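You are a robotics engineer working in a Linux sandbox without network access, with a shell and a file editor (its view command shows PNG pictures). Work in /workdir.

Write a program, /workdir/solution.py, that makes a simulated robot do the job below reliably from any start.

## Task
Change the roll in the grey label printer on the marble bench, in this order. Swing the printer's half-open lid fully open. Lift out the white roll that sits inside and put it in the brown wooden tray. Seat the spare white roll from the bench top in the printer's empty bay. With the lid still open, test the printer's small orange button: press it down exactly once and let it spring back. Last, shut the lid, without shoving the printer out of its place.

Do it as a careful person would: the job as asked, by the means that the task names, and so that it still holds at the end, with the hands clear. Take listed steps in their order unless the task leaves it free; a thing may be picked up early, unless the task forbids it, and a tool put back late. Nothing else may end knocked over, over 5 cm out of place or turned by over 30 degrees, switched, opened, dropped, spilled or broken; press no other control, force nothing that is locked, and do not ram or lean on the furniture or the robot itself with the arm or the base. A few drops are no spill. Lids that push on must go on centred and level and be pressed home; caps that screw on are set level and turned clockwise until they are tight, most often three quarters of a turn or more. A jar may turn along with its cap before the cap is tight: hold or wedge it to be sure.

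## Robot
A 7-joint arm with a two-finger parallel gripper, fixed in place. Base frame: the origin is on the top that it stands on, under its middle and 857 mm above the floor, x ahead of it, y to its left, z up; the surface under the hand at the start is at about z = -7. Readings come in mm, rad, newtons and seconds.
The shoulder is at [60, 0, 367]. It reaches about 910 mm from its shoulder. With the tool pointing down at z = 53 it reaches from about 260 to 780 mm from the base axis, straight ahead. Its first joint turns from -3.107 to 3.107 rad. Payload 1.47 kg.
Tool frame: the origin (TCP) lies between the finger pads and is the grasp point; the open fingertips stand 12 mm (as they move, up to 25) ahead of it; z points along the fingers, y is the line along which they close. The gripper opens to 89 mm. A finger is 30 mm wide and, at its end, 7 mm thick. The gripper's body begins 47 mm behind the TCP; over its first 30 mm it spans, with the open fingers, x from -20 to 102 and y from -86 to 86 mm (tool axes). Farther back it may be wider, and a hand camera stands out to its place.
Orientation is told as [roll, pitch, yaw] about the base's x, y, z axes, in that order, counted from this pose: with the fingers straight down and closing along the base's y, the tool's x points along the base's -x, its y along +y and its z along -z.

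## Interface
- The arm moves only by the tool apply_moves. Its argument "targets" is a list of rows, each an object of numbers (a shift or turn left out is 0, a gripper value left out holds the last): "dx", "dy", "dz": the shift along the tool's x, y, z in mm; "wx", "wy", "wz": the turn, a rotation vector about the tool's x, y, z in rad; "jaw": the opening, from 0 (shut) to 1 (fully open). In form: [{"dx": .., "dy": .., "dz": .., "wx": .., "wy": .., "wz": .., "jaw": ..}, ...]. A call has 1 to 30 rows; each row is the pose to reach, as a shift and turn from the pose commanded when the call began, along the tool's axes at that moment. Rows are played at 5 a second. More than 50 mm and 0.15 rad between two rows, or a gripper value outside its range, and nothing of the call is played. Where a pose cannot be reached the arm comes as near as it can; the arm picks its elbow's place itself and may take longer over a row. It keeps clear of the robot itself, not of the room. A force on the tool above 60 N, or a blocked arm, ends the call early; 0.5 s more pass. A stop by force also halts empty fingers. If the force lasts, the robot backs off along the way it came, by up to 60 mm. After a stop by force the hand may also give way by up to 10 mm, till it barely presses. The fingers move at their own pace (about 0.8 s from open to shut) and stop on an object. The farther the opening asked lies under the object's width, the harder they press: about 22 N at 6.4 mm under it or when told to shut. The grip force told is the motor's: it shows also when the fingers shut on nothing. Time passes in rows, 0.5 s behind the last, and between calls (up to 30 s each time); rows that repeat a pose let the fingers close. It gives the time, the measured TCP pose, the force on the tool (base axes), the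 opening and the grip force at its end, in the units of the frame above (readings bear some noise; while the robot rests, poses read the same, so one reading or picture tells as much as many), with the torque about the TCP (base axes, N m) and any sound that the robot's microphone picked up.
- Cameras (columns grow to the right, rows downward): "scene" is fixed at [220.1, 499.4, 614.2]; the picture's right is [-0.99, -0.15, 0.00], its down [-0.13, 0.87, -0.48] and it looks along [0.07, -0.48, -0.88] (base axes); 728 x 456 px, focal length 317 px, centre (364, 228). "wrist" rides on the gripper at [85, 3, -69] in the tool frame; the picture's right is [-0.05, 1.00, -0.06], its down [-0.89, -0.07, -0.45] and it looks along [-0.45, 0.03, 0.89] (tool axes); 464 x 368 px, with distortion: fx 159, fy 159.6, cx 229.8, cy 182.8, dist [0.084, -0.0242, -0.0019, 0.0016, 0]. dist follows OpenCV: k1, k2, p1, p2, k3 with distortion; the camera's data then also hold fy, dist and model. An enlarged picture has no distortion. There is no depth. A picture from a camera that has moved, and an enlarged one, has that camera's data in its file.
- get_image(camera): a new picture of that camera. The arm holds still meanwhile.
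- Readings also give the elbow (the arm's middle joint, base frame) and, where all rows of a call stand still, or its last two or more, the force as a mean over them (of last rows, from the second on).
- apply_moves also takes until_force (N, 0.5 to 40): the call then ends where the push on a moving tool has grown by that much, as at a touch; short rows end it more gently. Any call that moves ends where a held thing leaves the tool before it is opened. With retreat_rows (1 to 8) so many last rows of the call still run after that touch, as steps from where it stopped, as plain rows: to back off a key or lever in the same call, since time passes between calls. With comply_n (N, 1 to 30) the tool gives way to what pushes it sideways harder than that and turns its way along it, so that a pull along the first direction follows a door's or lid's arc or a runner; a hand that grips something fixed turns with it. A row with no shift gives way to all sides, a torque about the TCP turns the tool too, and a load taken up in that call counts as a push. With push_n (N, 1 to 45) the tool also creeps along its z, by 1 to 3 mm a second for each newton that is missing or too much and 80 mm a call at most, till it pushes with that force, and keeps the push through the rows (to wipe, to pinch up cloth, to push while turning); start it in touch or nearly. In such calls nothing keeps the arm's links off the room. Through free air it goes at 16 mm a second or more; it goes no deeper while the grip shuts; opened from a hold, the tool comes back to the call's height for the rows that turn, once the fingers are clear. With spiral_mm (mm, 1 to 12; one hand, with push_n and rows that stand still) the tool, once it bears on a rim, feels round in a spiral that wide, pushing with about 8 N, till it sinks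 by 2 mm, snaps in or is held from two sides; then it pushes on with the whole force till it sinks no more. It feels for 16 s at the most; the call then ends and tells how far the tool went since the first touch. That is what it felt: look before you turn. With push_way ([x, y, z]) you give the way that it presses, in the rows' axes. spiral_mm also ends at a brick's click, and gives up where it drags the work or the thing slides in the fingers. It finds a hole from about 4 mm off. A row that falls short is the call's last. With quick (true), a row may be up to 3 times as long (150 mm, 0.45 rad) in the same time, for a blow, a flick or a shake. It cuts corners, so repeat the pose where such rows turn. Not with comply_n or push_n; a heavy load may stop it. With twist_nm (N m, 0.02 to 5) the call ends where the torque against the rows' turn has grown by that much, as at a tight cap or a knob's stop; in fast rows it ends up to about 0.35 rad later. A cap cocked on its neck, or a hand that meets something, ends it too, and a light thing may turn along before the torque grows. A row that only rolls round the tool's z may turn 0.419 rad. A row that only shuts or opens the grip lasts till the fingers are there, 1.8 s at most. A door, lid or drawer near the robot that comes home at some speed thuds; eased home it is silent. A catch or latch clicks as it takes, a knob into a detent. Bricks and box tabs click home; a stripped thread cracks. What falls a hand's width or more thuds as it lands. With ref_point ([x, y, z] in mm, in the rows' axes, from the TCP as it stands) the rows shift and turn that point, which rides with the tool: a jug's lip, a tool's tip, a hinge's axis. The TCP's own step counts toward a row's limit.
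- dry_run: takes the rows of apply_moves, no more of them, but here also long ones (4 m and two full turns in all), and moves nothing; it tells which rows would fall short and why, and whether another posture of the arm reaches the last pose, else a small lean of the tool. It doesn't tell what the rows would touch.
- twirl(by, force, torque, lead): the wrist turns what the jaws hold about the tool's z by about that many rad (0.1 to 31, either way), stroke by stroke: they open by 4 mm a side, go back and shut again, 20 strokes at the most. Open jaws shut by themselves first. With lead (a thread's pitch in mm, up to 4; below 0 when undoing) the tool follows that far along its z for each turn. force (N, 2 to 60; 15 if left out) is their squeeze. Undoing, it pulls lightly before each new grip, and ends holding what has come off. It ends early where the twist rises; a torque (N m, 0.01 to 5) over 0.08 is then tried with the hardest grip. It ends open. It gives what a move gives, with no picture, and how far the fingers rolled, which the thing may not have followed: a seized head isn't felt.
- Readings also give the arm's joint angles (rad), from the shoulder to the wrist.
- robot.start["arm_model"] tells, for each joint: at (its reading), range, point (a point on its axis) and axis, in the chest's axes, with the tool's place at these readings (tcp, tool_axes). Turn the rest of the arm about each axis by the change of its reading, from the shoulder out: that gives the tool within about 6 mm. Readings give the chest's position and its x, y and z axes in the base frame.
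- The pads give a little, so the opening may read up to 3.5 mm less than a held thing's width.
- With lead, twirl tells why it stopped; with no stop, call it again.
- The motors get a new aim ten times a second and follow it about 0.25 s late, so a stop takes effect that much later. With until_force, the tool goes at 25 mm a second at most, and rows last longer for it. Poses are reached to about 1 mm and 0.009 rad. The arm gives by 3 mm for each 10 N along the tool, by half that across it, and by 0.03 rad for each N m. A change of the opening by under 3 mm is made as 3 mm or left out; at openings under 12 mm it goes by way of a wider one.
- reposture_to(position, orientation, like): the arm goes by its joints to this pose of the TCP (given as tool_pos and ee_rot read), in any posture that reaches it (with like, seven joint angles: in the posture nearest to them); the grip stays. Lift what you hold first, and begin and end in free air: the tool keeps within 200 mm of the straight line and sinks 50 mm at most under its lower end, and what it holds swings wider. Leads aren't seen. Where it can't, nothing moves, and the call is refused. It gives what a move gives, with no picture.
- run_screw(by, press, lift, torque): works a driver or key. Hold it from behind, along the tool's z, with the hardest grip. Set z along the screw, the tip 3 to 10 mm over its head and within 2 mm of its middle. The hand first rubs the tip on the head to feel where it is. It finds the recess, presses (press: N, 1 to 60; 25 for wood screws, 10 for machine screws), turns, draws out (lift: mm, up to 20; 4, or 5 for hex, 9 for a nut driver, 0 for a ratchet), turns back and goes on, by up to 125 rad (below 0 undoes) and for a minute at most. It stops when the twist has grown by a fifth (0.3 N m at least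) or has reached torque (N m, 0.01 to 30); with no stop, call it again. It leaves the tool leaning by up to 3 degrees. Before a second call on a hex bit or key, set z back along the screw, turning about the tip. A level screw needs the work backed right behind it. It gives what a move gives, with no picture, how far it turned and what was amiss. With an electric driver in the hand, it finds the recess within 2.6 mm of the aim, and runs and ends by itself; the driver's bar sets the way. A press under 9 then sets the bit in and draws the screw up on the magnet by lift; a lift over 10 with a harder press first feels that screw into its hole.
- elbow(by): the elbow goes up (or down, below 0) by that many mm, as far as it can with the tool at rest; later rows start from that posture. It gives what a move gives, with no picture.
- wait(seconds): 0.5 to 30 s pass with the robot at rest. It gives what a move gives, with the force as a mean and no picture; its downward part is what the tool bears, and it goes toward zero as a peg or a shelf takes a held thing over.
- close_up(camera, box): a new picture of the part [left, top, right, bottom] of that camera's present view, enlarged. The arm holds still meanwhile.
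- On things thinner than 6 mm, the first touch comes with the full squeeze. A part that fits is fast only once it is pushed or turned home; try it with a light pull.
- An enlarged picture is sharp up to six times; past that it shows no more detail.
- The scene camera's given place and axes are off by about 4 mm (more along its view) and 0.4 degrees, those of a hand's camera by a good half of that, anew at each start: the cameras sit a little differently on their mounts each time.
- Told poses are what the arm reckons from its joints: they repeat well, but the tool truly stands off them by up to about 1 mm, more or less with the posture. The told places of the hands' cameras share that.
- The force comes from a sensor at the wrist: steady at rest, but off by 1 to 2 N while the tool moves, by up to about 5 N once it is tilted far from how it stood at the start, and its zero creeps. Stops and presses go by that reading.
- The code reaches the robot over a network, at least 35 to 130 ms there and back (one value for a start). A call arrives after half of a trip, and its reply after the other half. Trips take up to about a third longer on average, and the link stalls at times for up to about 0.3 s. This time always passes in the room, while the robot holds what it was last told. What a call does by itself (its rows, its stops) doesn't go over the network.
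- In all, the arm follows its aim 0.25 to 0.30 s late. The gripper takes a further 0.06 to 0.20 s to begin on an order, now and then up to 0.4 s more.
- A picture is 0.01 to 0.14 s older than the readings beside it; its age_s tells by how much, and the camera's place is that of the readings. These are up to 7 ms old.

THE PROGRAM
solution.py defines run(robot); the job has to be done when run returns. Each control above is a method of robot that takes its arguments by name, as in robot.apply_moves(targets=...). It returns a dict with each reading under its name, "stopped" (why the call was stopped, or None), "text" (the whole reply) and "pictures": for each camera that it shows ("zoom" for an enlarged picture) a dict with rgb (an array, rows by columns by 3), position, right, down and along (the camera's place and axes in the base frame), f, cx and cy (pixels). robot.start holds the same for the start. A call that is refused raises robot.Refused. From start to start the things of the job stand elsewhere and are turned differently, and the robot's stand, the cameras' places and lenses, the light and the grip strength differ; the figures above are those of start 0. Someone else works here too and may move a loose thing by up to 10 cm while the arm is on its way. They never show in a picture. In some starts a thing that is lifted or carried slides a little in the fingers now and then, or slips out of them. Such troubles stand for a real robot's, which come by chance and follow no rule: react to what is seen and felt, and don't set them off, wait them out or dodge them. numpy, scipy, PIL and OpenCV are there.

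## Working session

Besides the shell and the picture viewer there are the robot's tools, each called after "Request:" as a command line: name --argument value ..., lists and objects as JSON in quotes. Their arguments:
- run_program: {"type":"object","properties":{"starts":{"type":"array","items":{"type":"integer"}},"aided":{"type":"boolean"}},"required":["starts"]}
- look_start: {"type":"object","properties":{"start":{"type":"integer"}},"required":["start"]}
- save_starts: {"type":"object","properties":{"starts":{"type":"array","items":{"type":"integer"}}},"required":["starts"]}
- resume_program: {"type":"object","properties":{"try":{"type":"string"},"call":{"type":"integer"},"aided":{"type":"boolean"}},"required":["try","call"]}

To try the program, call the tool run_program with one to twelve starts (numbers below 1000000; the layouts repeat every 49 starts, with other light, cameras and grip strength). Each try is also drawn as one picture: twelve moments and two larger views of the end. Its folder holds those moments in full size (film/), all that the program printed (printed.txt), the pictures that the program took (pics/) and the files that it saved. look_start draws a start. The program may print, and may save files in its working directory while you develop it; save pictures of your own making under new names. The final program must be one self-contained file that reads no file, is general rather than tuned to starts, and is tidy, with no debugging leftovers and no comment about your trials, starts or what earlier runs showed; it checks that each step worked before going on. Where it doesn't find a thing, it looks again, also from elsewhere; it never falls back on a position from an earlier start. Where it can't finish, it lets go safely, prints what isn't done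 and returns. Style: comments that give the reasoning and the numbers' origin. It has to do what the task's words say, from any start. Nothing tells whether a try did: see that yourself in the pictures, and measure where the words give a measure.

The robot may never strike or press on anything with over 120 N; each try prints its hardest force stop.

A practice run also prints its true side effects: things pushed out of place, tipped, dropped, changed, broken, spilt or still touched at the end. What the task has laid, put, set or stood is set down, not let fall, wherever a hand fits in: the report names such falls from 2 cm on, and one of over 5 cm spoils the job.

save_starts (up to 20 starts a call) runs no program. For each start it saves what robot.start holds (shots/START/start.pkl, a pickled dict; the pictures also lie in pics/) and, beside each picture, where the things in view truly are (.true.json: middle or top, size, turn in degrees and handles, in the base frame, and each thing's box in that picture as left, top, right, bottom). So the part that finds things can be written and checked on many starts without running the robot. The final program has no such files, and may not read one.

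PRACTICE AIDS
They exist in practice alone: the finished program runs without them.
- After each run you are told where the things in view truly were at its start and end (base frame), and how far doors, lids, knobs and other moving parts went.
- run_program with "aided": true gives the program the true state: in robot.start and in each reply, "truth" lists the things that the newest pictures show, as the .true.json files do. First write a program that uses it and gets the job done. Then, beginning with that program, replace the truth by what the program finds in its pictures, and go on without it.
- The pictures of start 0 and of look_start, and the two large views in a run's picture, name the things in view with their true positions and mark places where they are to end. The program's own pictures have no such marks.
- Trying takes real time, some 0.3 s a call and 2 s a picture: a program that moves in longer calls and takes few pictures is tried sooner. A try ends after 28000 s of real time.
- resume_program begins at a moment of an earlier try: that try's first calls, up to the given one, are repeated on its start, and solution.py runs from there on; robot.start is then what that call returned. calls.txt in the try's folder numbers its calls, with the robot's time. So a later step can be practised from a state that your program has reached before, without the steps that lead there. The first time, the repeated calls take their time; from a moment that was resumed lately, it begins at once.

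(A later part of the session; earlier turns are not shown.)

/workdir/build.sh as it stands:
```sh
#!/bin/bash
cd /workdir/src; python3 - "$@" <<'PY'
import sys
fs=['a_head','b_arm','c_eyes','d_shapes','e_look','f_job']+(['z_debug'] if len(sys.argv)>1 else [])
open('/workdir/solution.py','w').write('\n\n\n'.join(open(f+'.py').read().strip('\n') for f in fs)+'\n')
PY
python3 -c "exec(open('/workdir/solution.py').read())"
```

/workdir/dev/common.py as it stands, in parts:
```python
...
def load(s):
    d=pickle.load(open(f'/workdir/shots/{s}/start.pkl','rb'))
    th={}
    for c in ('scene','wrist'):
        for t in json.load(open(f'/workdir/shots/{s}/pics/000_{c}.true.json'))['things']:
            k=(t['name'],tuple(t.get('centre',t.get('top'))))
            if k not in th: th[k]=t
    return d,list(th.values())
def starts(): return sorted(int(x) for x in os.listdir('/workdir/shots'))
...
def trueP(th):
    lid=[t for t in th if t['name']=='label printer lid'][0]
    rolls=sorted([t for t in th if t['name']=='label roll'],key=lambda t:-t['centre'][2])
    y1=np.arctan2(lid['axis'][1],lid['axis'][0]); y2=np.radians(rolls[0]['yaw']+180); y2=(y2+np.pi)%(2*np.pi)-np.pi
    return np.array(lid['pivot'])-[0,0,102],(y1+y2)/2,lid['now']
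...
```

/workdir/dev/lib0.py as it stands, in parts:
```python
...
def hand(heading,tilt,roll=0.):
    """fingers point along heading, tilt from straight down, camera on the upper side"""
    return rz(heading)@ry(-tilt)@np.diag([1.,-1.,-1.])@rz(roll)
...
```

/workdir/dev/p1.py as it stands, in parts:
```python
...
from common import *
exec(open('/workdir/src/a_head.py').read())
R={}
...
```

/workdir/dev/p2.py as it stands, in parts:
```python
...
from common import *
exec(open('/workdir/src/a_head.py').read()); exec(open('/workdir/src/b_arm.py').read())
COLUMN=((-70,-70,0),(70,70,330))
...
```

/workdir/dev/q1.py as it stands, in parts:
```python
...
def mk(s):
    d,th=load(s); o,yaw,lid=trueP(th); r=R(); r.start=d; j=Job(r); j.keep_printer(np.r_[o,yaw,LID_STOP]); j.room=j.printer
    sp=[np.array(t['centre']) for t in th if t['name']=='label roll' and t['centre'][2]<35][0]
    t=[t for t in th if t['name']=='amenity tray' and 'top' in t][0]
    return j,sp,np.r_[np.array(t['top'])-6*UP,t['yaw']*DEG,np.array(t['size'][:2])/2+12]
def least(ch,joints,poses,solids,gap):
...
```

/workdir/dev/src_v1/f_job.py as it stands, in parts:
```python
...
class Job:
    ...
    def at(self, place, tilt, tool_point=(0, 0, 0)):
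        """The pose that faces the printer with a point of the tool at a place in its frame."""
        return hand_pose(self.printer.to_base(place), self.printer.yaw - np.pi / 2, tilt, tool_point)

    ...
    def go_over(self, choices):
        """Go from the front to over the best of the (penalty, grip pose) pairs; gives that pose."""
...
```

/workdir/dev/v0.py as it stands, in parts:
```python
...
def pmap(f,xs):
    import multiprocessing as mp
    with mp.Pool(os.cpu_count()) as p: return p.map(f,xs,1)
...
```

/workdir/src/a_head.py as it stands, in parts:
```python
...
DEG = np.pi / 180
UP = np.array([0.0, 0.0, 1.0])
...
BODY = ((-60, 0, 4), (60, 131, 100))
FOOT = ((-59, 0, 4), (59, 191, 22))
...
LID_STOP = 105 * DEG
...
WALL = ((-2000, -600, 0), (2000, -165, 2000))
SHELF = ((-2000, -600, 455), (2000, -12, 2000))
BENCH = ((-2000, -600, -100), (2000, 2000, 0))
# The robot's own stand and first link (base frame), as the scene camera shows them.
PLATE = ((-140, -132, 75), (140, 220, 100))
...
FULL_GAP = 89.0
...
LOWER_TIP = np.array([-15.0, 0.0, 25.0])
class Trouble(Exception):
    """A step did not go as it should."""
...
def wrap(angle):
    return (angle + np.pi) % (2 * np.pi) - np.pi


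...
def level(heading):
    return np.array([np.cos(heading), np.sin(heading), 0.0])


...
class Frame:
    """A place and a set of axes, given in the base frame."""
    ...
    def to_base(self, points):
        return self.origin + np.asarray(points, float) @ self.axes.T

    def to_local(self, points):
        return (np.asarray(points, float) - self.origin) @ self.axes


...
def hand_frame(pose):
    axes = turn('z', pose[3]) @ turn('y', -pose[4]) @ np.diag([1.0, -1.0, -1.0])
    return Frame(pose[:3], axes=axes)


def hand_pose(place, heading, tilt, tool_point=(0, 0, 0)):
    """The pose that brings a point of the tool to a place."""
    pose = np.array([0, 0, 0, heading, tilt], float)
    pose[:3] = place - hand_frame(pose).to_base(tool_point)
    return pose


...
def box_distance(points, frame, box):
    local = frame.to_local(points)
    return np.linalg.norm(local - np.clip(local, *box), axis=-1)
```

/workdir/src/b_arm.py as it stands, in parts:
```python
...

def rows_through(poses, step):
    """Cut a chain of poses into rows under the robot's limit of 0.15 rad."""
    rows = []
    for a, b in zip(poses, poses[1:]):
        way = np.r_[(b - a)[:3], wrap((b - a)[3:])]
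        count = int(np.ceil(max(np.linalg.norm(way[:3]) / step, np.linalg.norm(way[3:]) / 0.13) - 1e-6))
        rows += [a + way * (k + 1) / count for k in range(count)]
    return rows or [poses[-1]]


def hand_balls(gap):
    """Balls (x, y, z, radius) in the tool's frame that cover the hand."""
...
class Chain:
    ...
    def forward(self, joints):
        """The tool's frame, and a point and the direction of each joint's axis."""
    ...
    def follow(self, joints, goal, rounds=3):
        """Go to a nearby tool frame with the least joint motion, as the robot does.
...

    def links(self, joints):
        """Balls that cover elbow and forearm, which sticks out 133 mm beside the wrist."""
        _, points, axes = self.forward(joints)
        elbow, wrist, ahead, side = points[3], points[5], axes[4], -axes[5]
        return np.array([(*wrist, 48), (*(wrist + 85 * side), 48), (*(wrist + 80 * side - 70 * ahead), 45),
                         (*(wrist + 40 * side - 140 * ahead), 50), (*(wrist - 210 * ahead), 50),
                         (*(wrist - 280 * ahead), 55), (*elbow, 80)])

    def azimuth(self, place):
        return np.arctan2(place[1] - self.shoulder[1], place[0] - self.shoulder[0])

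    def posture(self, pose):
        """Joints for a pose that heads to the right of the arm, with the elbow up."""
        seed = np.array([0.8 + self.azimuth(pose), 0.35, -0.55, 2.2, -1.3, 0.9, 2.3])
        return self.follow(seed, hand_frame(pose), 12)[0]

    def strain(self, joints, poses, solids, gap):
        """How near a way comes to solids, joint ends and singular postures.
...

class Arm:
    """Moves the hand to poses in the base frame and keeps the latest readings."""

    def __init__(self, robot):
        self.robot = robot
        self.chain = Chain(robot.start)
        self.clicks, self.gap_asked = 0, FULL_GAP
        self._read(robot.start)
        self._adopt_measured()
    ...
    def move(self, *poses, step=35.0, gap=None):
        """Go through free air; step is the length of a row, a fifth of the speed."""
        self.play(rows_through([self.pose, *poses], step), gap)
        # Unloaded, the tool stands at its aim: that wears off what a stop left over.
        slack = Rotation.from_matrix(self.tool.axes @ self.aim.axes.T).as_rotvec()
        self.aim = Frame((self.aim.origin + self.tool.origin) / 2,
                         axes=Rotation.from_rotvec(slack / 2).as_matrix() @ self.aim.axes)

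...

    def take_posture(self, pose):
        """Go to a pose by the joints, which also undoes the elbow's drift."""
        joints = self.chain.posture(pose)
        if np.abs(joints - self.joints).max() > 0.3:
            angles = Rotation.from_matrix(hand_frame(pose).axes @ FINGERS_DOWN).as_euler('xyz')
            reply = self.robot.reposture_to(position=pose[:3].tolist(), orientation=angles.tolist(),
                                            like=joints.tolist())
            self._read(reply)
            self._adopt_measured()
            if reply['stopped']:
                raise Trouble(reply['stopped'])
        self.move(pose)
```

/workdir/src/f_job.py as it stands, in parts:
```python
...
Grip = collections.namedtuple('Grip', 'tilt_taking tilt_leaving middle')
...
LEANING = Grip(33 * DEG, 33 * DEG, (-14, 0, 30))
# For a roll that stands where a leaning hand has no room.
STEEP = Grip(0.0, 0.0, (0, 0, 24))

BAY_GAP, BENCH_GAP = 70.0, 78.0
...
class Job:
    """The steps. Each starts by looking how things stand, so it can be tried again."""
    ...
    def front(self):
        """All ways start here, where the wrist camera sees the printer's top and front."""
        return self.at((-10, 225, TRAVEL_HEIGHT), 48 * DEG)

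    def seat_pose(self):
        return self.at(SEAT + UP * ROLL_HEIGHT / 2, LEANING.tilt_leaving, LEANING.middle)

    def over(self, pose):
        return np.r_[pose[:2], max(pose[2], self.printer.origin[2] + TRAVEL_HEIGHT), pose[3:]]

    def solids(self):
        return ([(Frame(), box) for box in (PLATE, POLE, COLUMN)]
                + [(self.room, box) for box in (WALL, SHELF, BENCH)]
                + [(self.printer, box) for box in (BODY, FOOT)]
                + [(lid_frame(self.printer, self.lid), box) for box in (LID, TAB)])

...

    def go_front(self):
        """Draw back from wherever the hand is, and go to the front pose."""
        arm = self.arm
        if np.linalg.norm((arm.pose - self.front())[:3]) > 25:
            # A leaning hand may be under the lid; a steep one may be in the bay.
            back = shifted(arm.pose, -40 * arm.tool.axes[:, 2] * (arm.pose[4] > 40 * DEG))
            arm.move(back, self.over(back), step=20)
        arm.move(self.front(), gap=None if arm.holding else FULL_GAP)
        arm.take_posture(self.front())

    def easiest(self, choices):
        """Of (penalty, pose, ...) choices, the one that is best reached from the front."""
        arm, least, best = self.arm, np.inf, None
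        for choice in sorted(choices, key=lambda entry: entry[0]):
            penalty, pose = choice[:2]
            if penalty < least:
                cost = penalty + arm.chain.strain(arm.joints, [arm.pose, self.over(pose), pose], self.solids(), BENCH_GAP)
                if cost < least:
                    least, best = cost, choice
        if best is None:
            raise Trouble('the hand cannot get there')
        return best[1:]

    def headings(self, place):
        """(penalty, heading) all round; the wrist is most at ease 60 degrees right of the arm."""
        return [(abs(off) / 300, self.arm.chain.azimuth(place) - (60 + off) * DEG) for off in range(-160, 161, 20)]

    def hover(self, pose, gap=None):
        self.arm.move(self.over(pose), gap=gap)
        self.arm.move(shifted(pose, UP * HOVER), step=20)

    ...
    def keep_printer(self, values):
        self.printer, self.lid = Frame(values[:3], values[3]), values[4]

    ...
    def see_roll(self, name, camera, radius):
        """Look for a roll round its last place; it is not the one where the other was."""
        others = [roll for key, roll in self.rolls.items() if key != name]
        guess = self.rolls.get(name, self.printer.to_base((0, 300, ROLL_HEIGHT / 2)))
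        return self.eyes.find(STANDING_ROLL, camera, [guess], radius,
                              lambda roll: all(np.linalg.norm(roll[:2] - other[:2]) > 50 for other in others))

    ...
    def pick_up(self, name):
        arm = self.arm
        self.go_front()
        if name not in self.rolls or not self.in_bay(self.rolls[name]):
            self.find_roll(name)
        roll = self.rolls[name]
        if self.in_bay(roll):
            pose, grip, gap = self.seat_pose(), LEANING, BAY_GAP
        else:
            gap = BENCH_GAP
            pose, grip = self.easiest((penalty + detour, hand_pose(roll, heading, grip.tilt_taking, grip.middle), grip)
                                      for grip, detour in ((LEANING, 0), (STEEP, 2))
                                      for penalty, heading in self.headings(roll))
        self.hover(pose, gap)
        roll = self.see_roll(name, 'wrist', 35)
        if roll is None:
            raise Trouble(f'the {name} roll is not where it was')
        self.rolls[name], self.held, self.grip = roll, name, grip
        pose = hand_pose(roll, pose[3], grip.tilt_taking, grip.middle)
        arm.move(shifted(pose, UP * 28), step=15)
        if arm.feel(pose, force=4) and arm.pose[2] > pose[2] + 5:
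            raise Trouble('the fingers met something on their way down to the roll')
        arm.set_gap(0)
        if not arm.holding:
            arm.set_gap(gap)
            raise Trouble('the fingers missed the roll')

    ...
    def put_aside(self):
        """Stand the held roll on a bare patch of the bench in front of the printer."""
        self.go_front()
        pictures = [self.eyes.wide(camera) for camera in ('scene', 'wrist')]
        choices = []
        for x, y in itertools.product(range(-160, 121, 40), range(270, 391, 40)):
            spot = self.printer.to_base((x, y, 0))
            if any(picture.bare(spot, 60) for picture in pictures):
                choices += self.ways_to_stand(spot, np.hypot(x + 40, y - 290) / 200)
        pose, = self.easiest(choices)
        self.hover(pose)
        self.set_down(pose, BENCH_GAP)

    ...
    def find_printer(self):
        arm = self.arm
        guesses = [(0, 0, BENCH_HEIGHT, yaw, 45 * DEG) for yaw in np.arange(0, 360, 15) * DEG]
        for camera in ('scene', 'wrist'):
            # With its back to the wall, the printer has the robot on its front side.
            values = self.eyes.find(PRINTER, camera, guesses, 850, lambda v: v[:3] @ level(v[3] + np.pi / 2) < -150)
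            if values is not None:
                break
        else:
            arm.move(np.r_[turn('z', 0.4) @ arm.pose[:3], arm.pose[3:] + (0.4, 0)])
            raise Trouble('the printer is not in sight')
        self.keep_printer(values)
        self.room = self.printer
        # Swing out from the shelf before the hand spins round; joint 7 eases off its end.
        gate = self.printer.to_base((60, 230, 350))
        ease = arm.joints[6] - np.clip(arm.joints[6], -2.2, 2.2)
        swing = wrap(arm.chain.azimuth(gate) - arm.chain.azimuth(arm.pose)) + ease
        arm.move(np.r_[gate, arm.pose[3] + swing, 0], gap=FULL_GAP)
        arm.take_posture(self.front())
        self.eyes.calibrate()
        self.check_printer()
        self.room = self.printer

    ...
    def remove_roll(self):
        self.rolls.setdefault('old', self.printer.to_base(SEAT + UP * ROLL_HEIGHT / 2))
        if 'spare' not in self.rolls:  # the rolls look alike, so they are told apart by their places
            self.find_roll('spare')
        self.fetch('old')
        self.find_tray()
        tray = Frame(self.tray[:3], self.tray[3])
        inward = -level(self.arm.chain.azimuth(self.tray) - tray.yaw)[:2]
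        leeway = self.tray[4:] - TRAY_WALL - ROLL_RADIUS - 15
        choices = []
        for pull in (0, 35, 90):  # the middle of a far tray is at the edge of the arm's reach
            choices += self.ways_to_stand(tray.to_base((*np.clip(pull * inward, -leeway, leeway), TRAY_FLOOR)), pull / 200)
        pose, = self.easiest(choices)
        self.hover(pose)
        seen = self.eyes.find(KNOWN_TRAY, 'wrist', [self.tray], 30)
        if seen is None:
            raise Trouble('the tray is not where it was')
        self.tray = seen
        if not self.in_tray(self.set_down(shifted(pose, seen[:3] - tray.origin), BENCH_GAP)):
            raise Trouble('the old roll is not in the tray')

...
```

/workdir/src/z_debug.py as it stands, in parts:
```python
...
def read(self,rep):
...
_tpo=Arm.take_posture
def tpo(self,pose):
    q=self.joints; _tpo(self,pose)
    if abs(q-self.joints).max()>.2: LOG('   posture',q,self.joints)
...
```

```bash
cd /workdir/dev && nproc && cat > q4.py <<'E'
from q1 import *
def f(s):
    j,sp,tr=mk(s); ch=j.arm.chain; F=j.front(); q0=ch.posture(F); S=j.solids()
    q1=ch.follow(np.array([1.1+ch.azimuth(F),.6,-.95,2.3,-1.3,.5,2.1]),hand_frame(F),15)[0]
    out=f'{s} shoulder {j.printer.to_local(ch.shoulder)} {q0} {q1}\n'
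    for y in range(60,541,40):
        for x in range(240,-361,-40):
            p=j.printer.to_base((x,y,25)); c='#'
            if min(box_distance(p,j.printer,b) for b in (BODY,FOOT))<35 or box_distance(p+60*UP,Frame(),PLATE)<35: out+=' '; continue
            for nm,q,t,m in (('.',q0,33,LEANING.middle),('s',q1,33,LEANING.middle),('b',q0,-20,(8,0,26)),('0',q0,0,(0,0,24)),('B',q1,-20,(8,0,26))):
                if any(ch.strain(q,[F,j.over(g),g],S,78)<3 for _,h in sorted(j.headings(p)) for g in [hand_pose(p,h,t*DEG,m)]): c=nm; break
            out+=c
        out+='\n'
    return out
O=pmap(f,[0,19,34,2,27,6])
for o in O: print(o.split('\n')[0])
for ls in zip(*[o.split('\n')[1:] for o in O]): print('  |  '.join(ls))
E
time python3 q4.py
```

```text
2
0 shoulder [-455.72  375.04  374.  ] [ 1.14  0.34 -0.48  2.26 -0.98  0.86  2.33] [ 1.51  0.45 -0.88  2.28 -0.79  0.72  2.21]
19 shoulder [-485.18  347.5   374.9 ] [ 1.32  0.42 -0.48  2.14 -0.88  0.9   2.29] [ 1.65  0.54 -0.84  2.17 -0.67  0.77  2.15]
34 shoulder [-416.86  369.53  375.1 ] [-0.2   0.24 -0.49  2.39 -1.05  0.87  2.4 ] [ 0.24  0.34 -0.94  2.41 -0.9   0.75  2.31]
2 shoulder [-415.64  332.57  368.1 ] [ 1.32  0.22 -0.49  2.38 -0.97  0.94  2.41] [ 1.77  0.32 -0.95  2.4  -0.83  0.83  2.32]
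27 shoulder [-408.67  407.19  373.1 ] [ 1.17  0.22 -0.5   2.41 -1.13  0.82  2.39] [ 1.62  0.32 -0.97  2.43 -1.    0.7   2.31]
6 shoulder [-467.1   374.96  374.  ] [ 1.3   0.37 -0.48  2.22 -0.96  0.86  2.31] [ 1.66  0.49 -0.87  2.24 -0.76  0.72  2.19]
....     b......  |  ....     b......  |  ....     b......  |  ....     b.....s  |  ....     b......  |  ....     b......
....     b......  |  ....     b......  |  ....     s......  |  ....     b.....b  |  ....     b......  |  ....     b......
....     .......  |  ....     .......  |  ....     .......  |  ....     .......  |  ....     s......  |  ....     .......
....     .......  |  ....     .......  |  ....     ......#  |  ....     ......B  |  ....     .......  |  ....     .......
.....   ........  |  .....   ........  |  .....   .....B#   |  .....   ......b#  |  .....   ........  |  .....   ........
..............bb  |  ...............B  |  .............B    |  .............B#   |  ...............b  |  ...............B
..............B#  |  .............BB#  |  ............B     |  ............B#    |  .............BB   |  ..............B#
.............BB   |  .............BB   |  ............B     |  ...........BB     |  ............BB    |  .............BB 
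............BB    |  ............bB    |  ............s     |  ..........BB      |  ...........BB     |  ............BB  
............B     |  ............b     |  ............s#    |  ..........b       |  ..........bB      |  ............    
...........s      |  ............b     |  ............s##   |  ...........       |  ..........b       |  ............    
............      |  .............     |  ............ss##  |  ...........#      |  ..........b       |  ............    
............#     |  ............b#    |  ............sss#  |  ...........##     |  ...........       |  ............#   
  |    |    |    |    |  
real	0m26.874s
user	0m51.245s
sys	0m0.084s
```

```bash
cd /workdir/dev && cat > q4.py <<'E'
from q1 import *
def f(a):
    s,seed=a
    j,sp,tr=mk(s); ch=j.arm.chain; F=j.front(); S=j.solids()
    q=ch.follow(np.array(seed)+np.eye(7)[0]*ch.azimuth(F),hand_frame(F),15)[0]
    path = [((100,260),54),((-35, 235), 54), ((-76, 199), 54), ((-34, 214), 54), ((-8, 210), 44), ((22, 205), 36), ((50, 196), 33)]
    L=least(ch,q,[F]+[j.at((0, *place), tilt * DEG, LOWER_TIP) for place, tilt in path],S[:6],0)
    a=ch.azimuth(tr);T=min((round(ch.strain(q,[F,j.over(g),g],S,84)+p/200,2),p,o) for p in (0,28) for o in (0,20,40,60) for g in [hand_pose(tr[:3]+31*UP-p*level(a),a-o*DEG,33*DEG,LEANING.middle)])
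    out=f'{s} {q} hook {L[0]} tray {T}\n'
    for y in range(60,541,40):
        for x in range(240,-361,-40):
            p=j.printer.to_base((x,y,25)); c='#'
            if min(box_distance(p,j.printer,b) for b in (BODY,FOOT))<35 or box_distance(p+60*UP,Frame(),PLATE)<35: out+=' '; continue
            for nm,t,m in (('.',33,LEANING.middle),('0',0,(0,0,24)),('b',-20,(8,0,26)),('c',-33,(14,0,30))):
                if any(ch.strain(q,[F,j.over(g),g],S,78)<3 for _,h in sorted(j.headings(p)) for g in [hand_pose(p,h,t*DEG,m)]): c=nm; break
            out+=c
        out+='\n'
    return out
for seed in ((1.1,.6,-.95,2.3,-1.3,.5,2.1),(1.5,.6,-1.3,2.3,-.6,.6,2.0)):
  O=pmap(f,[(s,seed) for s in (0,19,34,2,27,6)])
  for o in O: print(o.split('\n')[0])
  for ls in zip(*[o.split('\n')[1:] for o in O]): print('  |  '.join(ls))
E
time python3 q4.py
```

```text
0 [ 1.51  0.45 -0.88  2.28 -0.79  0.72  2.21] hook [ 0.26  0.87 36.85 50.81] tray (np.float64(0.0), 0, 40)
19 [ 1.65  0.54 -0.84  2.17 -0.67  0.77  2.15] hook [ 0.29  0.93 37.93 50.81] tray (np.float64(0.0), 0, 40)
34 [ 0.24  0.34 -0.94  2.41 -0.9   0.75  2.31] hook [ 0.23  0.76 34.05 50.81] tray (np.float64(0.18), 28, 20)
2 [ 1.77  0.32 -0.95  2.4  -0.83  0.83  2.32] hook [ 0.23  0.76 33.57 50.81] tray (np.float64(0.0), 0, 60)
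27 [ 1.62  0.32 -0.97  2.43 -1.    0.7   2.31] hook [ 0.21  0.74 34.68 50.81] tray (np.float64(0.0), 0, 60)
6 [ 1.66  0.49 -0.87  2.24 -0.76  0.72  2.19] hook [ 0.27  0.9  37.67 50.81] tray (np.float64(0.0), 0, 40)
....     0......  |  ....     0......  |  ....     0.....#  |  ....     0......  |  ....     0......  |  ....     0......
....     0......  |  ....     0......  |  ....     .....c#  |  ....     b..c..0  |  ....     0......  |  ....     0......
....     ......0  |  ....     ......0  |  ....     .....cc  |  ....     ...000b  |  ....     .......  |  ....     ......0
....     .....00  |  ....     .....0b  |  ....     ....bcc  |  ....     ...0bbb  |  ....     .....00  |  ....     .....00
.....   .....0bb  |  .....   ......bb  |  .....   ....bbc   |  .....   ....bbbc  |  .....   .....0bb  |  .....   ......bb
.............bbb  |  ..............bb  |  ............bb    |  ............bbc   |  ............0bbb  |  .............0bb
.............bbc  |  .............bbc  |  ............b     |  ...........bb#    |  ............bbb   |  .............bbc
.............bb   |  ............0bb   |  ............b     |  ...........bb     |  ............bb    |  ............0bb 
............bb    |  ............bb    |  .............     |  ..........0b      |  ...........bb     |  ............bb  
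............b     |  ............#     |  .............c    |  ..........b       |  ..........0b      |  ...........c    
............      |  ...........0#     |  .............cc   |  ..........c       |  ..........b       |  ...........#    
...........#      |  ..........00#     |  ..............c#  |  ..........##      |  ..........c       |  ..........0#    
...........0#     |  ..........00##    |  ...............#  |  ........00###     |  ..........#       |  .........00##   
  |    |    |    |    |  
0 [ 1.75  0.63 -1.13  2.31 -0.5   0.6   2.01] hook [ 0.3   0.85 42.73 50.81] tray (np.float64(0.0), 0, 40)
19 [ 1.84  0.68 -1.04  2.19 -0.43  0.68  1.99] hook [ 0.32  0.97 43.2  50.81] tray (np.float64(0.14), 0, 60)
34 [ 0.53  0.58 -1.24  2.45 -0.55  0.58  2.07] hook [ 0.26  0.72 38.99 50.81] tray (np.float64(0.14), 28, 20)
2 [ 2.07  0.56 -1.25  2.44 -0.51  0.67  2.09] hook [ 0.24  0.72 14.62 50.81] tray (np.float64(1.86), 0, 60)
27 [ 1.93  0.58 -1.28  2.48 -0.62  0.5   2.06] hook [ 0.26  0.69 40.01 50.81] tray (np.float64(0.37), 0, 60)
6 [ 1.88  0.65 -1.09  2.27 -0.48  0.61  2.  ] hook [ 0.31  0.9  38.76 50.81] tray (np.float64(0.3), 0, 60)
....     .......  |  ....     .......  |  ....     ......#  |  ....     0....##  |  ....     .......  |  ....     0......
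....     .......  |  ....     .......  |  ....     .......  |  ....     #.....#  |  ....     .......  |  ....     .......
....     .......  |  ....     .......  |  ....     .......  |  ....     #....##  |  ....     .......  |  ....     .......
....     .......  |  ....     .......  |  ....     .......  |  ....     ....###  |  ....     .......  |  ....     .......
.....   .......#  |  .....   .......#  |  .....   ......#   |  .....   ....####  |  .....   .......#  |  .....   .......#
..............##  |  .............c##  |  .............#    |  ...........####   |  .............###  |  .............###
............####  |  ............b###  |  ............#     |  ..........####    |  ............###   |  ............c###
............###   |  ............b##   |  ...........##     |  ..........###     |  ...........###    |  ............### 
...........c##    |  ............bc    |  ...........##     |  .........###      |  ..........###     |  ...........b##  
...........c#     |  ...........cb     |  ...........###    |  ........###       |  ..........##      |  ...........c    
...........#      |  ..........c##     |  ...........c###   |  ........###       |  ..........#       |  .........ccc    
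..........c#      |  .........0c##     |  ............####  |  .......0####      |  .........##       |  .........0##    
.........0c##     |  .........0c###    |  ..............##  |  ......0######     |  ........###       |  ........0c###   
  |    |    |    |    |  
real	1m4.074s
user	1m55.115s
sys	0m0.075s
```

```bash
cd /workdir && python3 - <<'E'
def sub(f,a,b):
    s=open(f).read(); assert s.count(a)==1,(f,a,s.count(a)); open(f,'w').write(s.replace(a,b))
sub('src/a_head.py',"SHELF = ((-2000, -600, 455), (2000, -12, 2000))\n","SHELF = ((-2000, -600, 455), (2000, -12, 483))\nGOODS = ((-2000, -600, 483), (2000, -50, 610))\n")
sub('src/f_job.py',"(WALL, SHELF, BENCH)","(WALL, SHELF, GOODS, BENCH)")
E
cd dev; cat > q5.py <<'E'
from q1 import *
def jpath(ch,a,b,S):
    L=np.full(2,np.inf); hand=hand_balls(89); A=ch.forward(a)[0].origin; B=ch.forward(b)[0].origin; dev=0; low=1e9
    for t in np.linspace(0,1,30):
        q=a+(b-a)*t; fr=ch.forward(q)[0]
        L=np.minimum(L,[min((box_distance(bl[:,:3],*s)-bl[:,3]).min() for s in S) for bl in (ch.links(q),np.c_[fr.to_base(hand[:,:3]),hand[:,3]])])
        u=np.clip((fr.origin-A)@(B-A)/((B-A)@(B-A)),0,1); dev=max(dev,np.linalg.norm(fr.origin-A-u*(B-A))); low=min(low,fr.origin[2]-B[2])
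    return np.r_[L,dev,low].round()
for s in starts():
    j,sp,tr=mk(s); j.lid=45*DEG; ch=j.arm.chain; p=j.arm.pose; q0=j.arm.joints; S=j.solids()
    L0=least(ch,q0,[p,p],S,89)[0]
    print(s,j.printer.to_local(p[:3]).round(),q0.round(1),L0[2:].round(),'direct',jpath(ch,q0,ch.posture(j.front()),S))
E
python3 q5.py
```

```text
0 [-119.  473.  384.] [ 0.8 -0.4  0.2  2.3  0.1  1.3 -2.2] [103. 211.] direct [103. 116.  14.   0.]
1 [-181.  223.  460.] [-0.7 -0.4  0.1  2.1  0.1  1.5  2.5] [ 22. 152.] direct [21. 86. 55.  0.]
2 [-74. 464. 425.] [ 1.  -0.4  0.1  2.1  0.   1.4 -2.1] [111. 212.] direct [102. 116.  23.  -0.]
3 [-64. 279. 364.] [ 0.9 -0.2 -0.3  2.2 -0.1  1.2 -2.5] [123. 227.] direct [115. 115.  16.   0.]
4 [ 42. 307. 460.] [ 0.6 -0.   0.1  1.7  0.   1.5 -2.5] [113. 253.] direct [110. 116.  25.   0.]
5 [ 15. 361. 395.] [ 0.7  0.   0.1  1.8 -0.   1.3 -2.3] [114. 298.] direct [114. 116.   9.   0.]
6 [-365.   55.  356.] [-1.1 -0.6  0.6  2.4  0.3  1.3  2.4] [23. 17.] direct [14. 15. 53.  0.]
7 [-180.  160.  361.] [ 1.3 -0.9 -0.9  2.4 -0.6  1.5 -2.5] [ 81. 107.] direct [ 81. 106.  56.   0.]
8 [-70.  63. 371.] [ 1.6 -0.7 -1.3  2.  -0.6  1.4 -2.6] [-2. 14.] direct [-2. 15. 73.  0.]
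9 [-66. 387. 371.] [ 0.7 -0.2  0.   2.2  0.   1.2 -2.5] [101. 253.] direct [101. 116.   4.  -0.]
10 [-161.  168.  457.] [ 1.4 -0.8 -0.7  2.1 -0.5  1.7 -2.4] [111. 115.] direct [105. 114.  57.   0.]
11 [-128.  231.  423.] [ 1.2 -0.6 -0.6  2.2 -0.3  1.4 -2.4] [161. 175.] direct [109. 116.  30.   0.]
12 [-259.   84.  364.] [-1.2 -0.5  0.1  2.4  0.   1.2  2. ] [31. 22.] direct [31. 21. 44.  0.]
13 [-198.  191.  431.] [ 1.2 -0.6 -0.6  2.2 -0.3  1.5 -2.4] [132. 141.] direct [100. 116.  38.   0.]
14 [-177.  189.  449.] [ 1.4 -0.8 -0.9  2.  -0.6  1.6 -2.5] [129. 132.] direct [117. 116.  72.  -0.]
15 [-265.   77.  400.] [-0.5 -0.5  0.2  2.3  0.1  1.3  2.8] [ 9. 17.] direct [ 9. 10. 49. -0.]
16 [ 16. 356. 401.] [ 0.7 -0.1  0.1  1.9  0.   1.3 -2.4] [105. 296.] direct [105. 116.   9.   0.]
17 [-356.   82.  432.] [-1.6 -0.9  0.8  2.2  0.6  1.7  2.2] [98. 32.] direct [-2. -5. 72.  0.]
18 [-364.   73.  447.] [-0.6 -0.5  0.1  2.2  0.   1.5  2.6] [15. 28.] direct [ 15. -14.  85.   0.]
19 [-187.   77.  378.] [ 1.6 -0.8 -1.1  2.1 -0.7  1.5 -2.4] [ 5. 27.] direct [ 4. 27. 97.  0.]
20 [-171.  164.  437.] [ 1.4 -0.8 -0.8  2.1 -0.6  1.6 -2.4] [102. 108.] direct [102. 108.  66.   0.]
21 [ 46. 420. 463.] [ 1.   0.1  0.1  1.5 -0.   1.5 -2.1] [101. 347.] direct [ 94. 116.  31.   0.]
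22 [-270.   80.  465.] [-1.6 -1.   0.8  2.   0.7  1.8  2.2] [106.  38.] direct [-16.  -3.  66.  -0.]
23 [-156.  209.  396.] [ 1.2 -0.6 -0.6  2.3 -0.4  1.4 -2.4] [138. 158.] direct [104. 116.  34.   0.]
24 [-95. 359. 454.] [ 0.8 -0.3 -0.2  2.  -0.   1.5 -2.4] [115. 277.] direct [113. 116.  22.   0.]
25 [-142.  351.  412.] [ 1.3 -1.1 -0.8  2.3 -0.7  1.7 -2.4] [ 73. 188.] direct [ 73. 116.  71.   0.]
26 [-124.  159.  388.] [ 1.2 -0.3 -0.7  2.1 -0.2  1.3 -2.5] [ 96. 109.] direct [ 95. 109.  21.   0.]
27 [ 46. 426. 420.] [ 0.7 -0.1  0.1  1.9  0.   1.3 -2.3] [101. 320.] direct [101. 116.  26.   0.]
28 [-217.   85.  379.] [ 0.9 -0.7 -0.7  2.3 -0.5  1.4 -2.8] [41. 31.] direct [41. 31. 49.  0.]
29 [-96. 187. 381.] [ 1.1 -0.6 -0.6  2.3 -0.3  1.3 -2.4] [114. 135.] direct [ 90. 107.  20.   0.]
30 [-16. 574. 436.] [-0.7 -0.1  0.1  1.9  0.   1.4  2.6] [120. 301.] direct [120. 116.  44.   0.]
31 [-153.  525.  393.] [ 0.9 -0.5  0.2  2.3  0.1  1.3 -2.2] [103. 204.] direct [103. 116.  27.   0.]
32 [-360.  111.  392.] [-1.5 -0.6  0.1  2.4  0.1  1.3  1.7] [45. 35.] direct [25. 31. 76.  0.]
33 [-161.  198.  451.] [ 1.2 -0.7 -0.7  2.1 -0.4  1.6 -2.5] [139. 142.] direct [113. 116.  45.   0.]
34 [ -7. 255. 393.] [-1.  -0.2  0.1  2.1  0.   1.3  2.2] [103. 184.] direct [102. 108.  18.   0.]
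35 [-155.  487.  450.] [ 0.9 -0.5  0.1  2.2  0.1  1.5 -2.1] [109. 185.] direct [106. 116.  30.   0.]
36 [-139.  512.  455.] [ 1.  -0.4  0.1  2.1  0.   1.4 -2. ] [109. 210.] direct [101. 116.  34.   0.]
37 [-331.   94.  437.] [-0.6 -0.5  0.2  2.2  0.1  1.4  2.7] [ 8. 39.] direct [ 8.  5. 74.  0.]
38 [-45. 187. 386.] [ 0.5 -0.1  0.1  2.   0.   1.2 -2.6] [108. 137.] direct [94. 90. 17.  0.]
```

```bash
cd /workdir/dev; cat >> q5.py <<'E'
print()
for s in starts():
    j,sp,tr=mk(s); j.lid=45*DEG; ch=j.arm.chain; p=j.arm.pose; q0=j.arm.joints; S=j.solids()
    L0=least(ch,q0,[p,p],S,89)[0]
    sw=max(0,wrap(j.printer.yaw-20*DEG-ch.azimuth(p))); q=q0+np.eye(7)[0]*sw
    if L0[2:].min()<60: print('SW',s,round(sw,2),L0[2:].round(),jpath(ch,q0,q,S),jpath(ch,q,ch.posture(j.front()),S))
E
python3 q5.py | grep SW
```

```text
SW 1 0.25 [ 22. 152.] [ 21. 152.   3.   0.] [ 24. 106.  43.   0.]
SW 6 0.91 [23. 17.] [-29.  16.  34.   0.] [-8. 99. 25.  0.]
SW 8 0.36 [-2. 14.] [-2. 15.  8.  0.] [108. 116.  25.   0.]
SW 12 0.75 [31. 22.] [16. 21. 24. -0.] [ 23. 107.  25.   0.]
SW 15 0.57 [ 9. 17.] [ 9. 18. 14.  0.] [53. 93. 28. -0.]
SW 17 0.84 [98. 32.] [-71.  31.  29.   0.] [-78.  88.  81.   0.]
SW 18 1.0 [15. 28.] [15. 28. 41.  0.] [ 84. 104.  39.   0.]
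SW 19 0.39 [ 5. 27.] [ 4. 27.  8.  0.] [ 96. 116.  71.   0.]
SW 22 0.66 [106.  38.] [-39.  38.  19.   0.] [-69.  82.  97.  -0.]
SW 28 0.53 [41. 31.] [41. 31. 11.  0.] [103. 116.  33.   0.]
SW 32 1.13 [45. 35.] [-22.  35.  47.   0.] [ -0. 111.  34.   0.]
SW 37 0.78 [ 8. 39.] [ 8. 39. 25.  0.] [ 55. 102.  39.   0.]
```

```bash
cd /workdir && python3 - <<'E'
def sub(f,a,b):
    s=open(f).read(); assert s.count(a)==1,(f,a,s.count(a)); open(f,'w').write(s.replace(a,b))
def between(f,a,b,new):
    s=open(f).read(); i=s.index(a); k=s.index(b,i); open(f,'w').write(s[:i]+new+s[k:])
f='src/b_arm.py'
between(f,'    def posture(self','class Arm:','''    def posture(self, pose, elbow):
        """Joints for a pose that heads to the right of the arm, nearest to ELBOW_UP or ELBOW_OUT."""
        return self.follow(elbow + np.eye(7)[0] * self.azimuth(pose), hand_frame(pose), 15)[0]

    def strain(self, joints, poses, solids, gap, bound=np.inf):
        """How near a way comes to singular postures, joint ends and solids.

        Gives 0 for an easy way and over 1 for one that is too tight; stops counting at bound.
        """
        easy = np.array([0.25, 0.5, 50, 20])  # freedom, rad to a joint's end, mm round arm and hand
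        tight = np.array([0.1, 0.1, 12, 3])
        hand, least = hand_balls(gap), easy
        for frame in map(hand_frame, rows_through(poses, 35.0)):
            joints, freedom = self.follow(joints, frame)
            room = [min((box_distance(balls[:, :3], *solid) - balls[:, 3]).min() for solid in solids)
                    for balls in (self.links(joints), np.c_[frame.to_base(hand[:, :3]), hand[:, 3]])]
            least = np.minimum(least, [freedom, np.minimum(joints - self.low, self.high - joints).min(), *room])
            cost = (((easy - least) / (easy - tight)) ** 3).sum()
            if cost > bound:
                break
        return cost


''')
sub(f,'''def rows_through''','''# Two postures with the hand in front of the printer; joint 1 counts from the hand's
# azimuth. With the elbow out, the hand gets close to the base without a singularity.
ELBOW_UP = (0.8, 0.35, -0.55, 2.2, -1.3, 0.9, 2.3)
ELBOW_OUT = (1.1, 0.6, -0.95, 2.3, -1.3, 0.5, 2.1)


def rows_through''')
sub(f,"def take_posture(self, pose):","def take_posture(self, pose, elbow=ELBOW_UP):")
sub(f,"self.chain.posture(pose)\n","self.chain.posture(pose, elbow)\n")
sub(f,".max() > 0.3:",".max() > 0.2:")
sub('src/z_debug.py',"def tpo(self,pose):\n    q=self.joints; _tpo(self,pose)","def tpo(self,pose,*a):\n    q=self.joints; _tpo(self,pose,*a)")
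f='src/f_job.py'
sub(f,'''# For a roll that stands where a leaning hand has no room.
STEEP = Grip(0.0, 0.0, (0, 0, 24))''','''# For a roll close to the printer or the robot's stand, where that grip has no room.
BACKWARD = Grip(-20 * DEG, -20 * DEG, (8, 0, 26))''')
between(f,'    def easiest','    def headings','''    def go_over(self, choices, gap=None):
        """Go from the front to over the easiest of the (penalty, pose, ...) choices; gives that choice."""
        arm, solids, least, best = self.arm, self.solids(), np.inf, None
        for elbow, detour in ((ELBOW_UP, 0), (ELBOW_OUT, 0.3)):
            joints = arm.chain.posture(self.front(), elbow)
            for penalty, pose, *rest in sorted(choices, key=lambda choice: choice[0]):
                bound = min(least - penalty - detour, 1)
                strain = arm.chain.strain(joints, [self.front(), self.over(pose), pose], solids, BENCH_GAP, bound)
                if strain < bound:
                    least, best = strain + penalty + detour, (elbow, pose, *rest)
        if best is None:
            raise Trouble('the hand cannot get there')
        arm.take_posture(self.front(), best[0])
        self.hover(best[1], gap)
        return best[1:]

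''')
sub(f,"abs(off) / 300,","abs(off) / 600,")
between(f,"            pose, grip, gap = self.seat_pose()","        roll = self.see_roll(name, 'wrist', 35)",'''            pose, grip, gap = self.seat_pose(), LEANING, BAY_GAP
            self.hover(pose, gap)
        else:
            gap = BENCH_GAP
            pose, grip = self.go_over([(penalty + detour, hand_pose(roll, heading, grip.tilt_taking, grip.middle), grip)
                                       for grip, detour in ((LEANING, 0), (BACKWARD, 0.6))
                                       for penalty, heading in self.headings(roll)], gap)
''')
s=open(f).read().replace("        pose, = self.easiest(choices)\n        self.hover(pose)\n","        pose, = self.go_over(choices)\n").replace("y - 290) / 200","y - 290) / 500").replace("pull / 200","pull / 500"); open(f,'w').write(s)
between(f,"        # Swing out from the shelf","        arm.take_posture(self.front())\n        self.eyes.cal",'''        if self.room.to_local(arm.pose[:3])[1] < 180:
            # Too near the shelf for the camera to swing round: come out first, by the easiest way.
            gates = [self.room.to_base((x, y, 350)) for x in (-200, -70, 60) for y in (190, 260)]
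            poses = [np.r_[gate, arm.pose[3] + arm.chain.azimuth(gate) - arm.chain.azimuth(arm.pose) + spin, 0]
                     for gate in gates for spin in (0, -0.4, 0.4)]
            arm.move(min(poses, key=lambda pose: arm.chain.strain(arm.joints, [arm.pose, pose], self.solids(), FULL_GAP)))
''')
E
cd dev; cat > q2.py <<'E'
from q1 import *
exec(open('q5.py').read().split('for s in starts')[0])
def f(s):
    j,sp,tr=mk(s); ch=j.arm.chain; out=''; arm=j.arm; S=j.solids()
    if j.room.to_local(arm.pose[:3])[1] < 180:
        gates = [j.room.to_base((x, y, 350)) for x in (-200, -70, 60) for y in (190, 260)]
        poses = [np.r_[gate, arm.pose[3] + arm.chain.azimuth(gate) - arm.chain.azimuth(arm.pose) + spin, 0] for gate in gates for spin in (0, -0.4, 0.4)]
        g=min(poses, key=lambda pose: arm.chain.strain(arm.joints, [arm.pose, pose], S, FULL_GAP))
        L,who,q=least(ch,arm.joints,[arm.pose,g],S,89)
        out+=f' gate {j.room.to_local(g[:3])[:2]} {L} {jpath(ch,q,ch.posture(j.front(),ELBOW_UP),S)}'
    got=[]; arm.take_posture=lambda p,e:got.append(e); j.hover=lambda *a:0; t=time.time()
    try:
        pose,g=j.go_over([(pen+dt,hand_pose(sp,h,g.tilt_taking,g.middle),g) for g,dt in ((LEANING,0),(BACKWARD,.6)) for pen,h in j.headings(sp)]); q0=ch.posture(j.front(),got[0])
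        L,who,q=least(ch,q0,[j.front(),j.over(pose),pose],S,78); c=ch.strain(q0,[j.front(),j.over(pose),pose],S,78)
        if c>.2 or g is BACKWARD or got[0] is ELBOW_OUT: out+=f'\n      back {g is BACKWARD} out {got[0] is ELBOW_OUT} {c:.1f} {wrap(ch.azimuth(sp)-pose[3])/DEG:.0f} {L} {who} {time.time()-t:.1f}s'
    except Trouble: out='NONE'+out
    return out
for s,o in zip(starts(),pmap(f,starts())):
    if o: print(s,o)
E
python3 q2.py; cd ..; bash build.sh debug
```

```text
2 
      back False out False 0.2 120 [ 0.41  0.27 60.84 14.47] [(1, 6), (0, 3)] 0.2s
6  gate [ 60. 190.] [ 0.16  0.15 10.33 26.63] [ 55. 116. 131.   0.]
      back False out False 0.3 120 [ 0.36  0.23 99.3  27.04] [(1, 6), (0, 4)] 0.2s
7  gate [-200.  190.] [  0.46   0.61  93.92 122.05] [107. 116.  56.   0.]
8  gate [-70. 260.] [ 0.34  0.48 24.64 43.09] [110. 116.  33.   0.]
10  gate [-200.  190.] [  0.45   0.66  92.61 115.26] [ 95. 116.  55.   0.]
      back True out False 0.2 20 [ 0.17  0.36 41.75 22.51] [(1, 6), (0, 8)] 0.4s
12  gate [ 60. 190.] [ 0.34  0.52 34.89 30.11] [136. 114.  15.  -0.]
15  gate [ 60. 190.] [ 0.32  0.26 19.4  24.26] [121. 114.  14.   0.]
      back False out False 0.3 140 [ 0.41  0.22 86.62 28.76] [(1, 6), (0, 4)] 0.2s
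16 
      back True out True 0.0 60 [ 0.24  0.36 82.07 31.94] [(1, 6), (6, 0)] 0.4s
17  gate [-70. 190.] [ 0.41  0.9  50.9  37.29] [-31. 115. 133.   0.]
18  gate [ 60. 190.] [ 0.31  0.46 13.73 29.28] [113. 114.  17.  -0.]
19  gate [-200.  260.] [ 0.42  0.66 28.8  56.68] [101. 116.  60.   0.]
      back True out False 0.2 40 [ 0.17  0.36 60.95 27.38] [(1, 6), (0, 8)] 0.4s
20  gate [-200.  190.] [  0.45   0.67  95.59 115.51] [102. 116.  65.   0.]
22  gate [-70. 190.] [ 0.45  0.84 53.1  43.76] [-65. 115. 131.  -0.]
26  gate [-200.  190.] [  0.41   0.63  99.92 120.33] [ 95. 116.  33.  -0.]
27 
      back False out True 0.2 20 [ 0.17  0.42 95.01 19.57] [(4, 5), (7, 7)] 0.3s
28  gate [-200.  190.] [ 0.45  0.34 60.93 59.28] [106. 116.  36.   0.]
32  gate [ 60. 190.] [ 0.29  0.74 38.64 41.23] [142. 113.  19.   0.]
34 
      back False out True 0.9 100 [ 0.25  0.12 70.08 21.28] [(2, 0), (0, 4)] 0.5s
37  gate [ 60. 190.] [ 0.29  0.41 13.31 40.85] [124. 113.  21.   0.]
```

```bash
cd /workdir && cat > dev/ed.py <<'E'
def sub(f,a,b):
    f='/workdir/src/'+f; s=open(f).read(); assert s.count(a)==1,(f,a,s.count(a)); open(f,'w').write(s.replace(a,b))
def between(f,a,b,new):
    f='/workdir/src/'+f; s=open(f).read(); assert s.count(a)==1,(f,a,s.count(a)); i=s.index(a); k=s.index(b,i) if b else len(s); open(f,'w').write(s[:i]+new+s[k:])
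E
cd dev; python3 - <<'E'
from ed import *
f='b_arm.py'
between(f,'    def links(self','    def azimuth','''    def balls(self, joints, hand):
        """Balls that cover elbow and forearm, which sticks out 133 mm beside the wrist, and the hand's."""
        tool, points, axes = self.forward(joints)
        elbow, wrist, ahead, side = points[3], points[5], axes[4], -axes[5]
        links = [(*wrist, 48), (*(wrist + 85 * side), 48), (*(wrist + 80 * side - 70 * ahead), 45),
                 (*(wrist + 40 * side - 140 * ahead), 50), (*(wrist - 210 * ahead), 50),
                 (*(wrist - 280 * ahead), 55), (*elbow, 80)]
        return np.array(links), np.c_[tool.to_base(hand[:, :3]), hand[:, 3]]

''')
between(f,'    def strain(self','class Arm:','''    def track(self, joints, poses, last=None):
        """The joints and their freedom along a chain of poses, then straight on to the last joints."""
        for pose in rows_through(poses, 35.0):
            joints, freedom = self.follow(joints, hand_frame(pose))
            yield joints, freedom
        if last is not None:
            yield from ((between, 1.0) for between in np.linspace(joints, last, 15))

    def strain(self, track, solids, gap, bound=np.inf):
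        """How near a track comes to singular postures, joint ends and solids.

        Gives 0 for an easy one and over 1 for one that is too tight; stops counting at bound.
        """
        easy = np.array([0.25, 0.4, 50, 20])  # freedom, rad to a joint's end, mm round arm and hand
        tight = np.array([0.1, 0.04, 12, 3])
        hand, least, cost = hand_balls(gap), easy, 0.0
        for joints, freedom in track:
            room = [min((box_distance(balls[:, :3], *solid) - balls[:, 3]).min() for solid in solids)
                    for balls in self.balls(joints, hand)]
            least = np.minimum(least, [freedom, np.minimum(joints - self.low, self.high - joints).min(), *room])
            cost = (((easy - least) / (easy - tight)) ** 3).sum()
            if cost > bound:
                break
        return cost


''')
f='f_job.py'
sub(f,"strain = arm.chain.strain(joints, [self.front(), self.over(pose), pose], solids, BENCH_GAP, bound)","track = arm.chain.track(joints, [self.front(), self.over(pose), pose])\n                strain = arm.chain.strain(track, solids, BENCH_GAP, bound)")
between(f,"        if self.room.to_local(arm.pose[:3])[1] < 180:","        arm.take_posture(self.front())\n        self.eyes.cal",'''        if self.room.to_local(arm.pose[:3])[1] < 180:
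            self.leave_shelf()
''')
sub(f,"    def go_front(self):",'''    def leave_shelf(self):
        """Come out far enough from the shelf for the hand to spin round, by the easiest way."""
        arm, chain = self.arm, self.arm.chain
        gates = [self.room.to_base((x, y, 350)) for x in (-200, -70, 60) for y in (190, 260)]
        poses = [np.r_[gate, arm.pose[3] + chain.azimuth(gate) - chain.azimuth(arm.pose) + spin, 0]
                 for gate in gates for spin in (0, -0.4, 0.4)]
        last, solids = chain.posture(self.front(), ELBOW_UP), self.solids()
        costs = [chain.strain(chain.track(arm.joints, [arm.pose, pose], last), solids, FULL_GAP) for pose in poses]
        arm.move(poses[np.argmin(costs)])

    def go_front(self):''')
E
cat > q1.py <<'E'
from v0 import *
for f in ('e_look','f_job'): exec(compile(open(f'/workdir/src/{f}.py').read(),f,'exec'))
class R: pass
def mk(s):
    d,th=load(s); o,yaw,lid=trueP(th); r=R(); r.start=d; j=Job(r); j.keep_printer(np.r_[o,yaw,LID_STOP]); j.room=j.printer
    sp=[np.array(t['centre']) for t in th if t['name']=='label roll' and t['centre'][2]<35][0]
    t=[t for t in th if t['name']=='amenity tray' and 'top' in t][0]
    return j,sp,np.r_[np.array(t['top'])-6*UP,t['yaw']*DEG,np.array(t['size'][:2])/2+12]
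def least(ch,track,solids,gap):
    hand, L = hand_balls(gap), np.full(4, np.inf); who=[0,0]
    for joints,freedom in track:
        room=[]
        for k,balls in enumerate(ch.balls(joints,hand)):
            M=np.array([box_distance(balls[:, :3], *solid) - balls[:, 3] for solid in solids]); room.append(M.min())
            if M.min()<L[2+k]: who[k]=tuple(map(int,np.unravel_index(M.argmin(),M.shape)))
        L = np.minimum(L, [freedom, np.minimum(joints - ch.low, ch.high - joints).min(), *room])
    return L,who,joints
if __name__=='__main__':
  for s in starts():
    j,sp,tr=mk(s); ch=j.arm.chain
    if j.room.to_local(j.arm.pose[:3])[1]<150:
        got=[]; j.arm.move=got.append; j.leave_shelf()
        print(s,j.room.to_local(got[0][:3]),*least(ch,ch.track(j.arm.joints,[j.arm.pose,got[0]],ch.posture(j.front(),ELBOW_UP)),j.solids(),89)[:2])
E
python3 q1.py; cd ..; bash build.sh debug
```

```text
6 [ 60. 190. 350.] [ 0.16  0.15 10.33 26.63] [(1, 6), (4, 13)]
8 [-70. 260. 350.] [ 0.34  0.48 24.64 43.09] [(5, 1), (4, 11)]
12 [ 60. 190. 350.] [ 0.34  0.52 34.89 30.11] [(1, 6), (4, 11)]
15 [ 60. 190. 350.] [ 0.32  0.26 19.4  24.26] [(1, 6), (4, 11)]
17 [ 60. 190. 350.] [ 0.3   0.77  6.93 33.86] [(1, 6), (4, 11)]
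18 [ 60. 190. 350.] [ 0.31  0.46 13.73 29.28] [(1, 6), (4, 11)]
19 [-200.  260.  350.] [ 0.42  0.66 28.8  56.68] [(5, 1), (4, 11)]
22 [ 60. 190. 350.] [  0.35   0.71 -21.93  39.93] [(1, 6), (4, 10)]
28 [-200.  190.  350.] [ 0.45  0.34 60.93 59.28] [(5, 1), (4, 11)]
32 [ 60. 190. 350.] [ 0.29  0.64 38.64 41.23] [(1, 6), (4, 11)]
37 [ 60. 190. 350.] [ 0.29  0.41 13.31 40.85] [(1, 6), (4, 11)]
```

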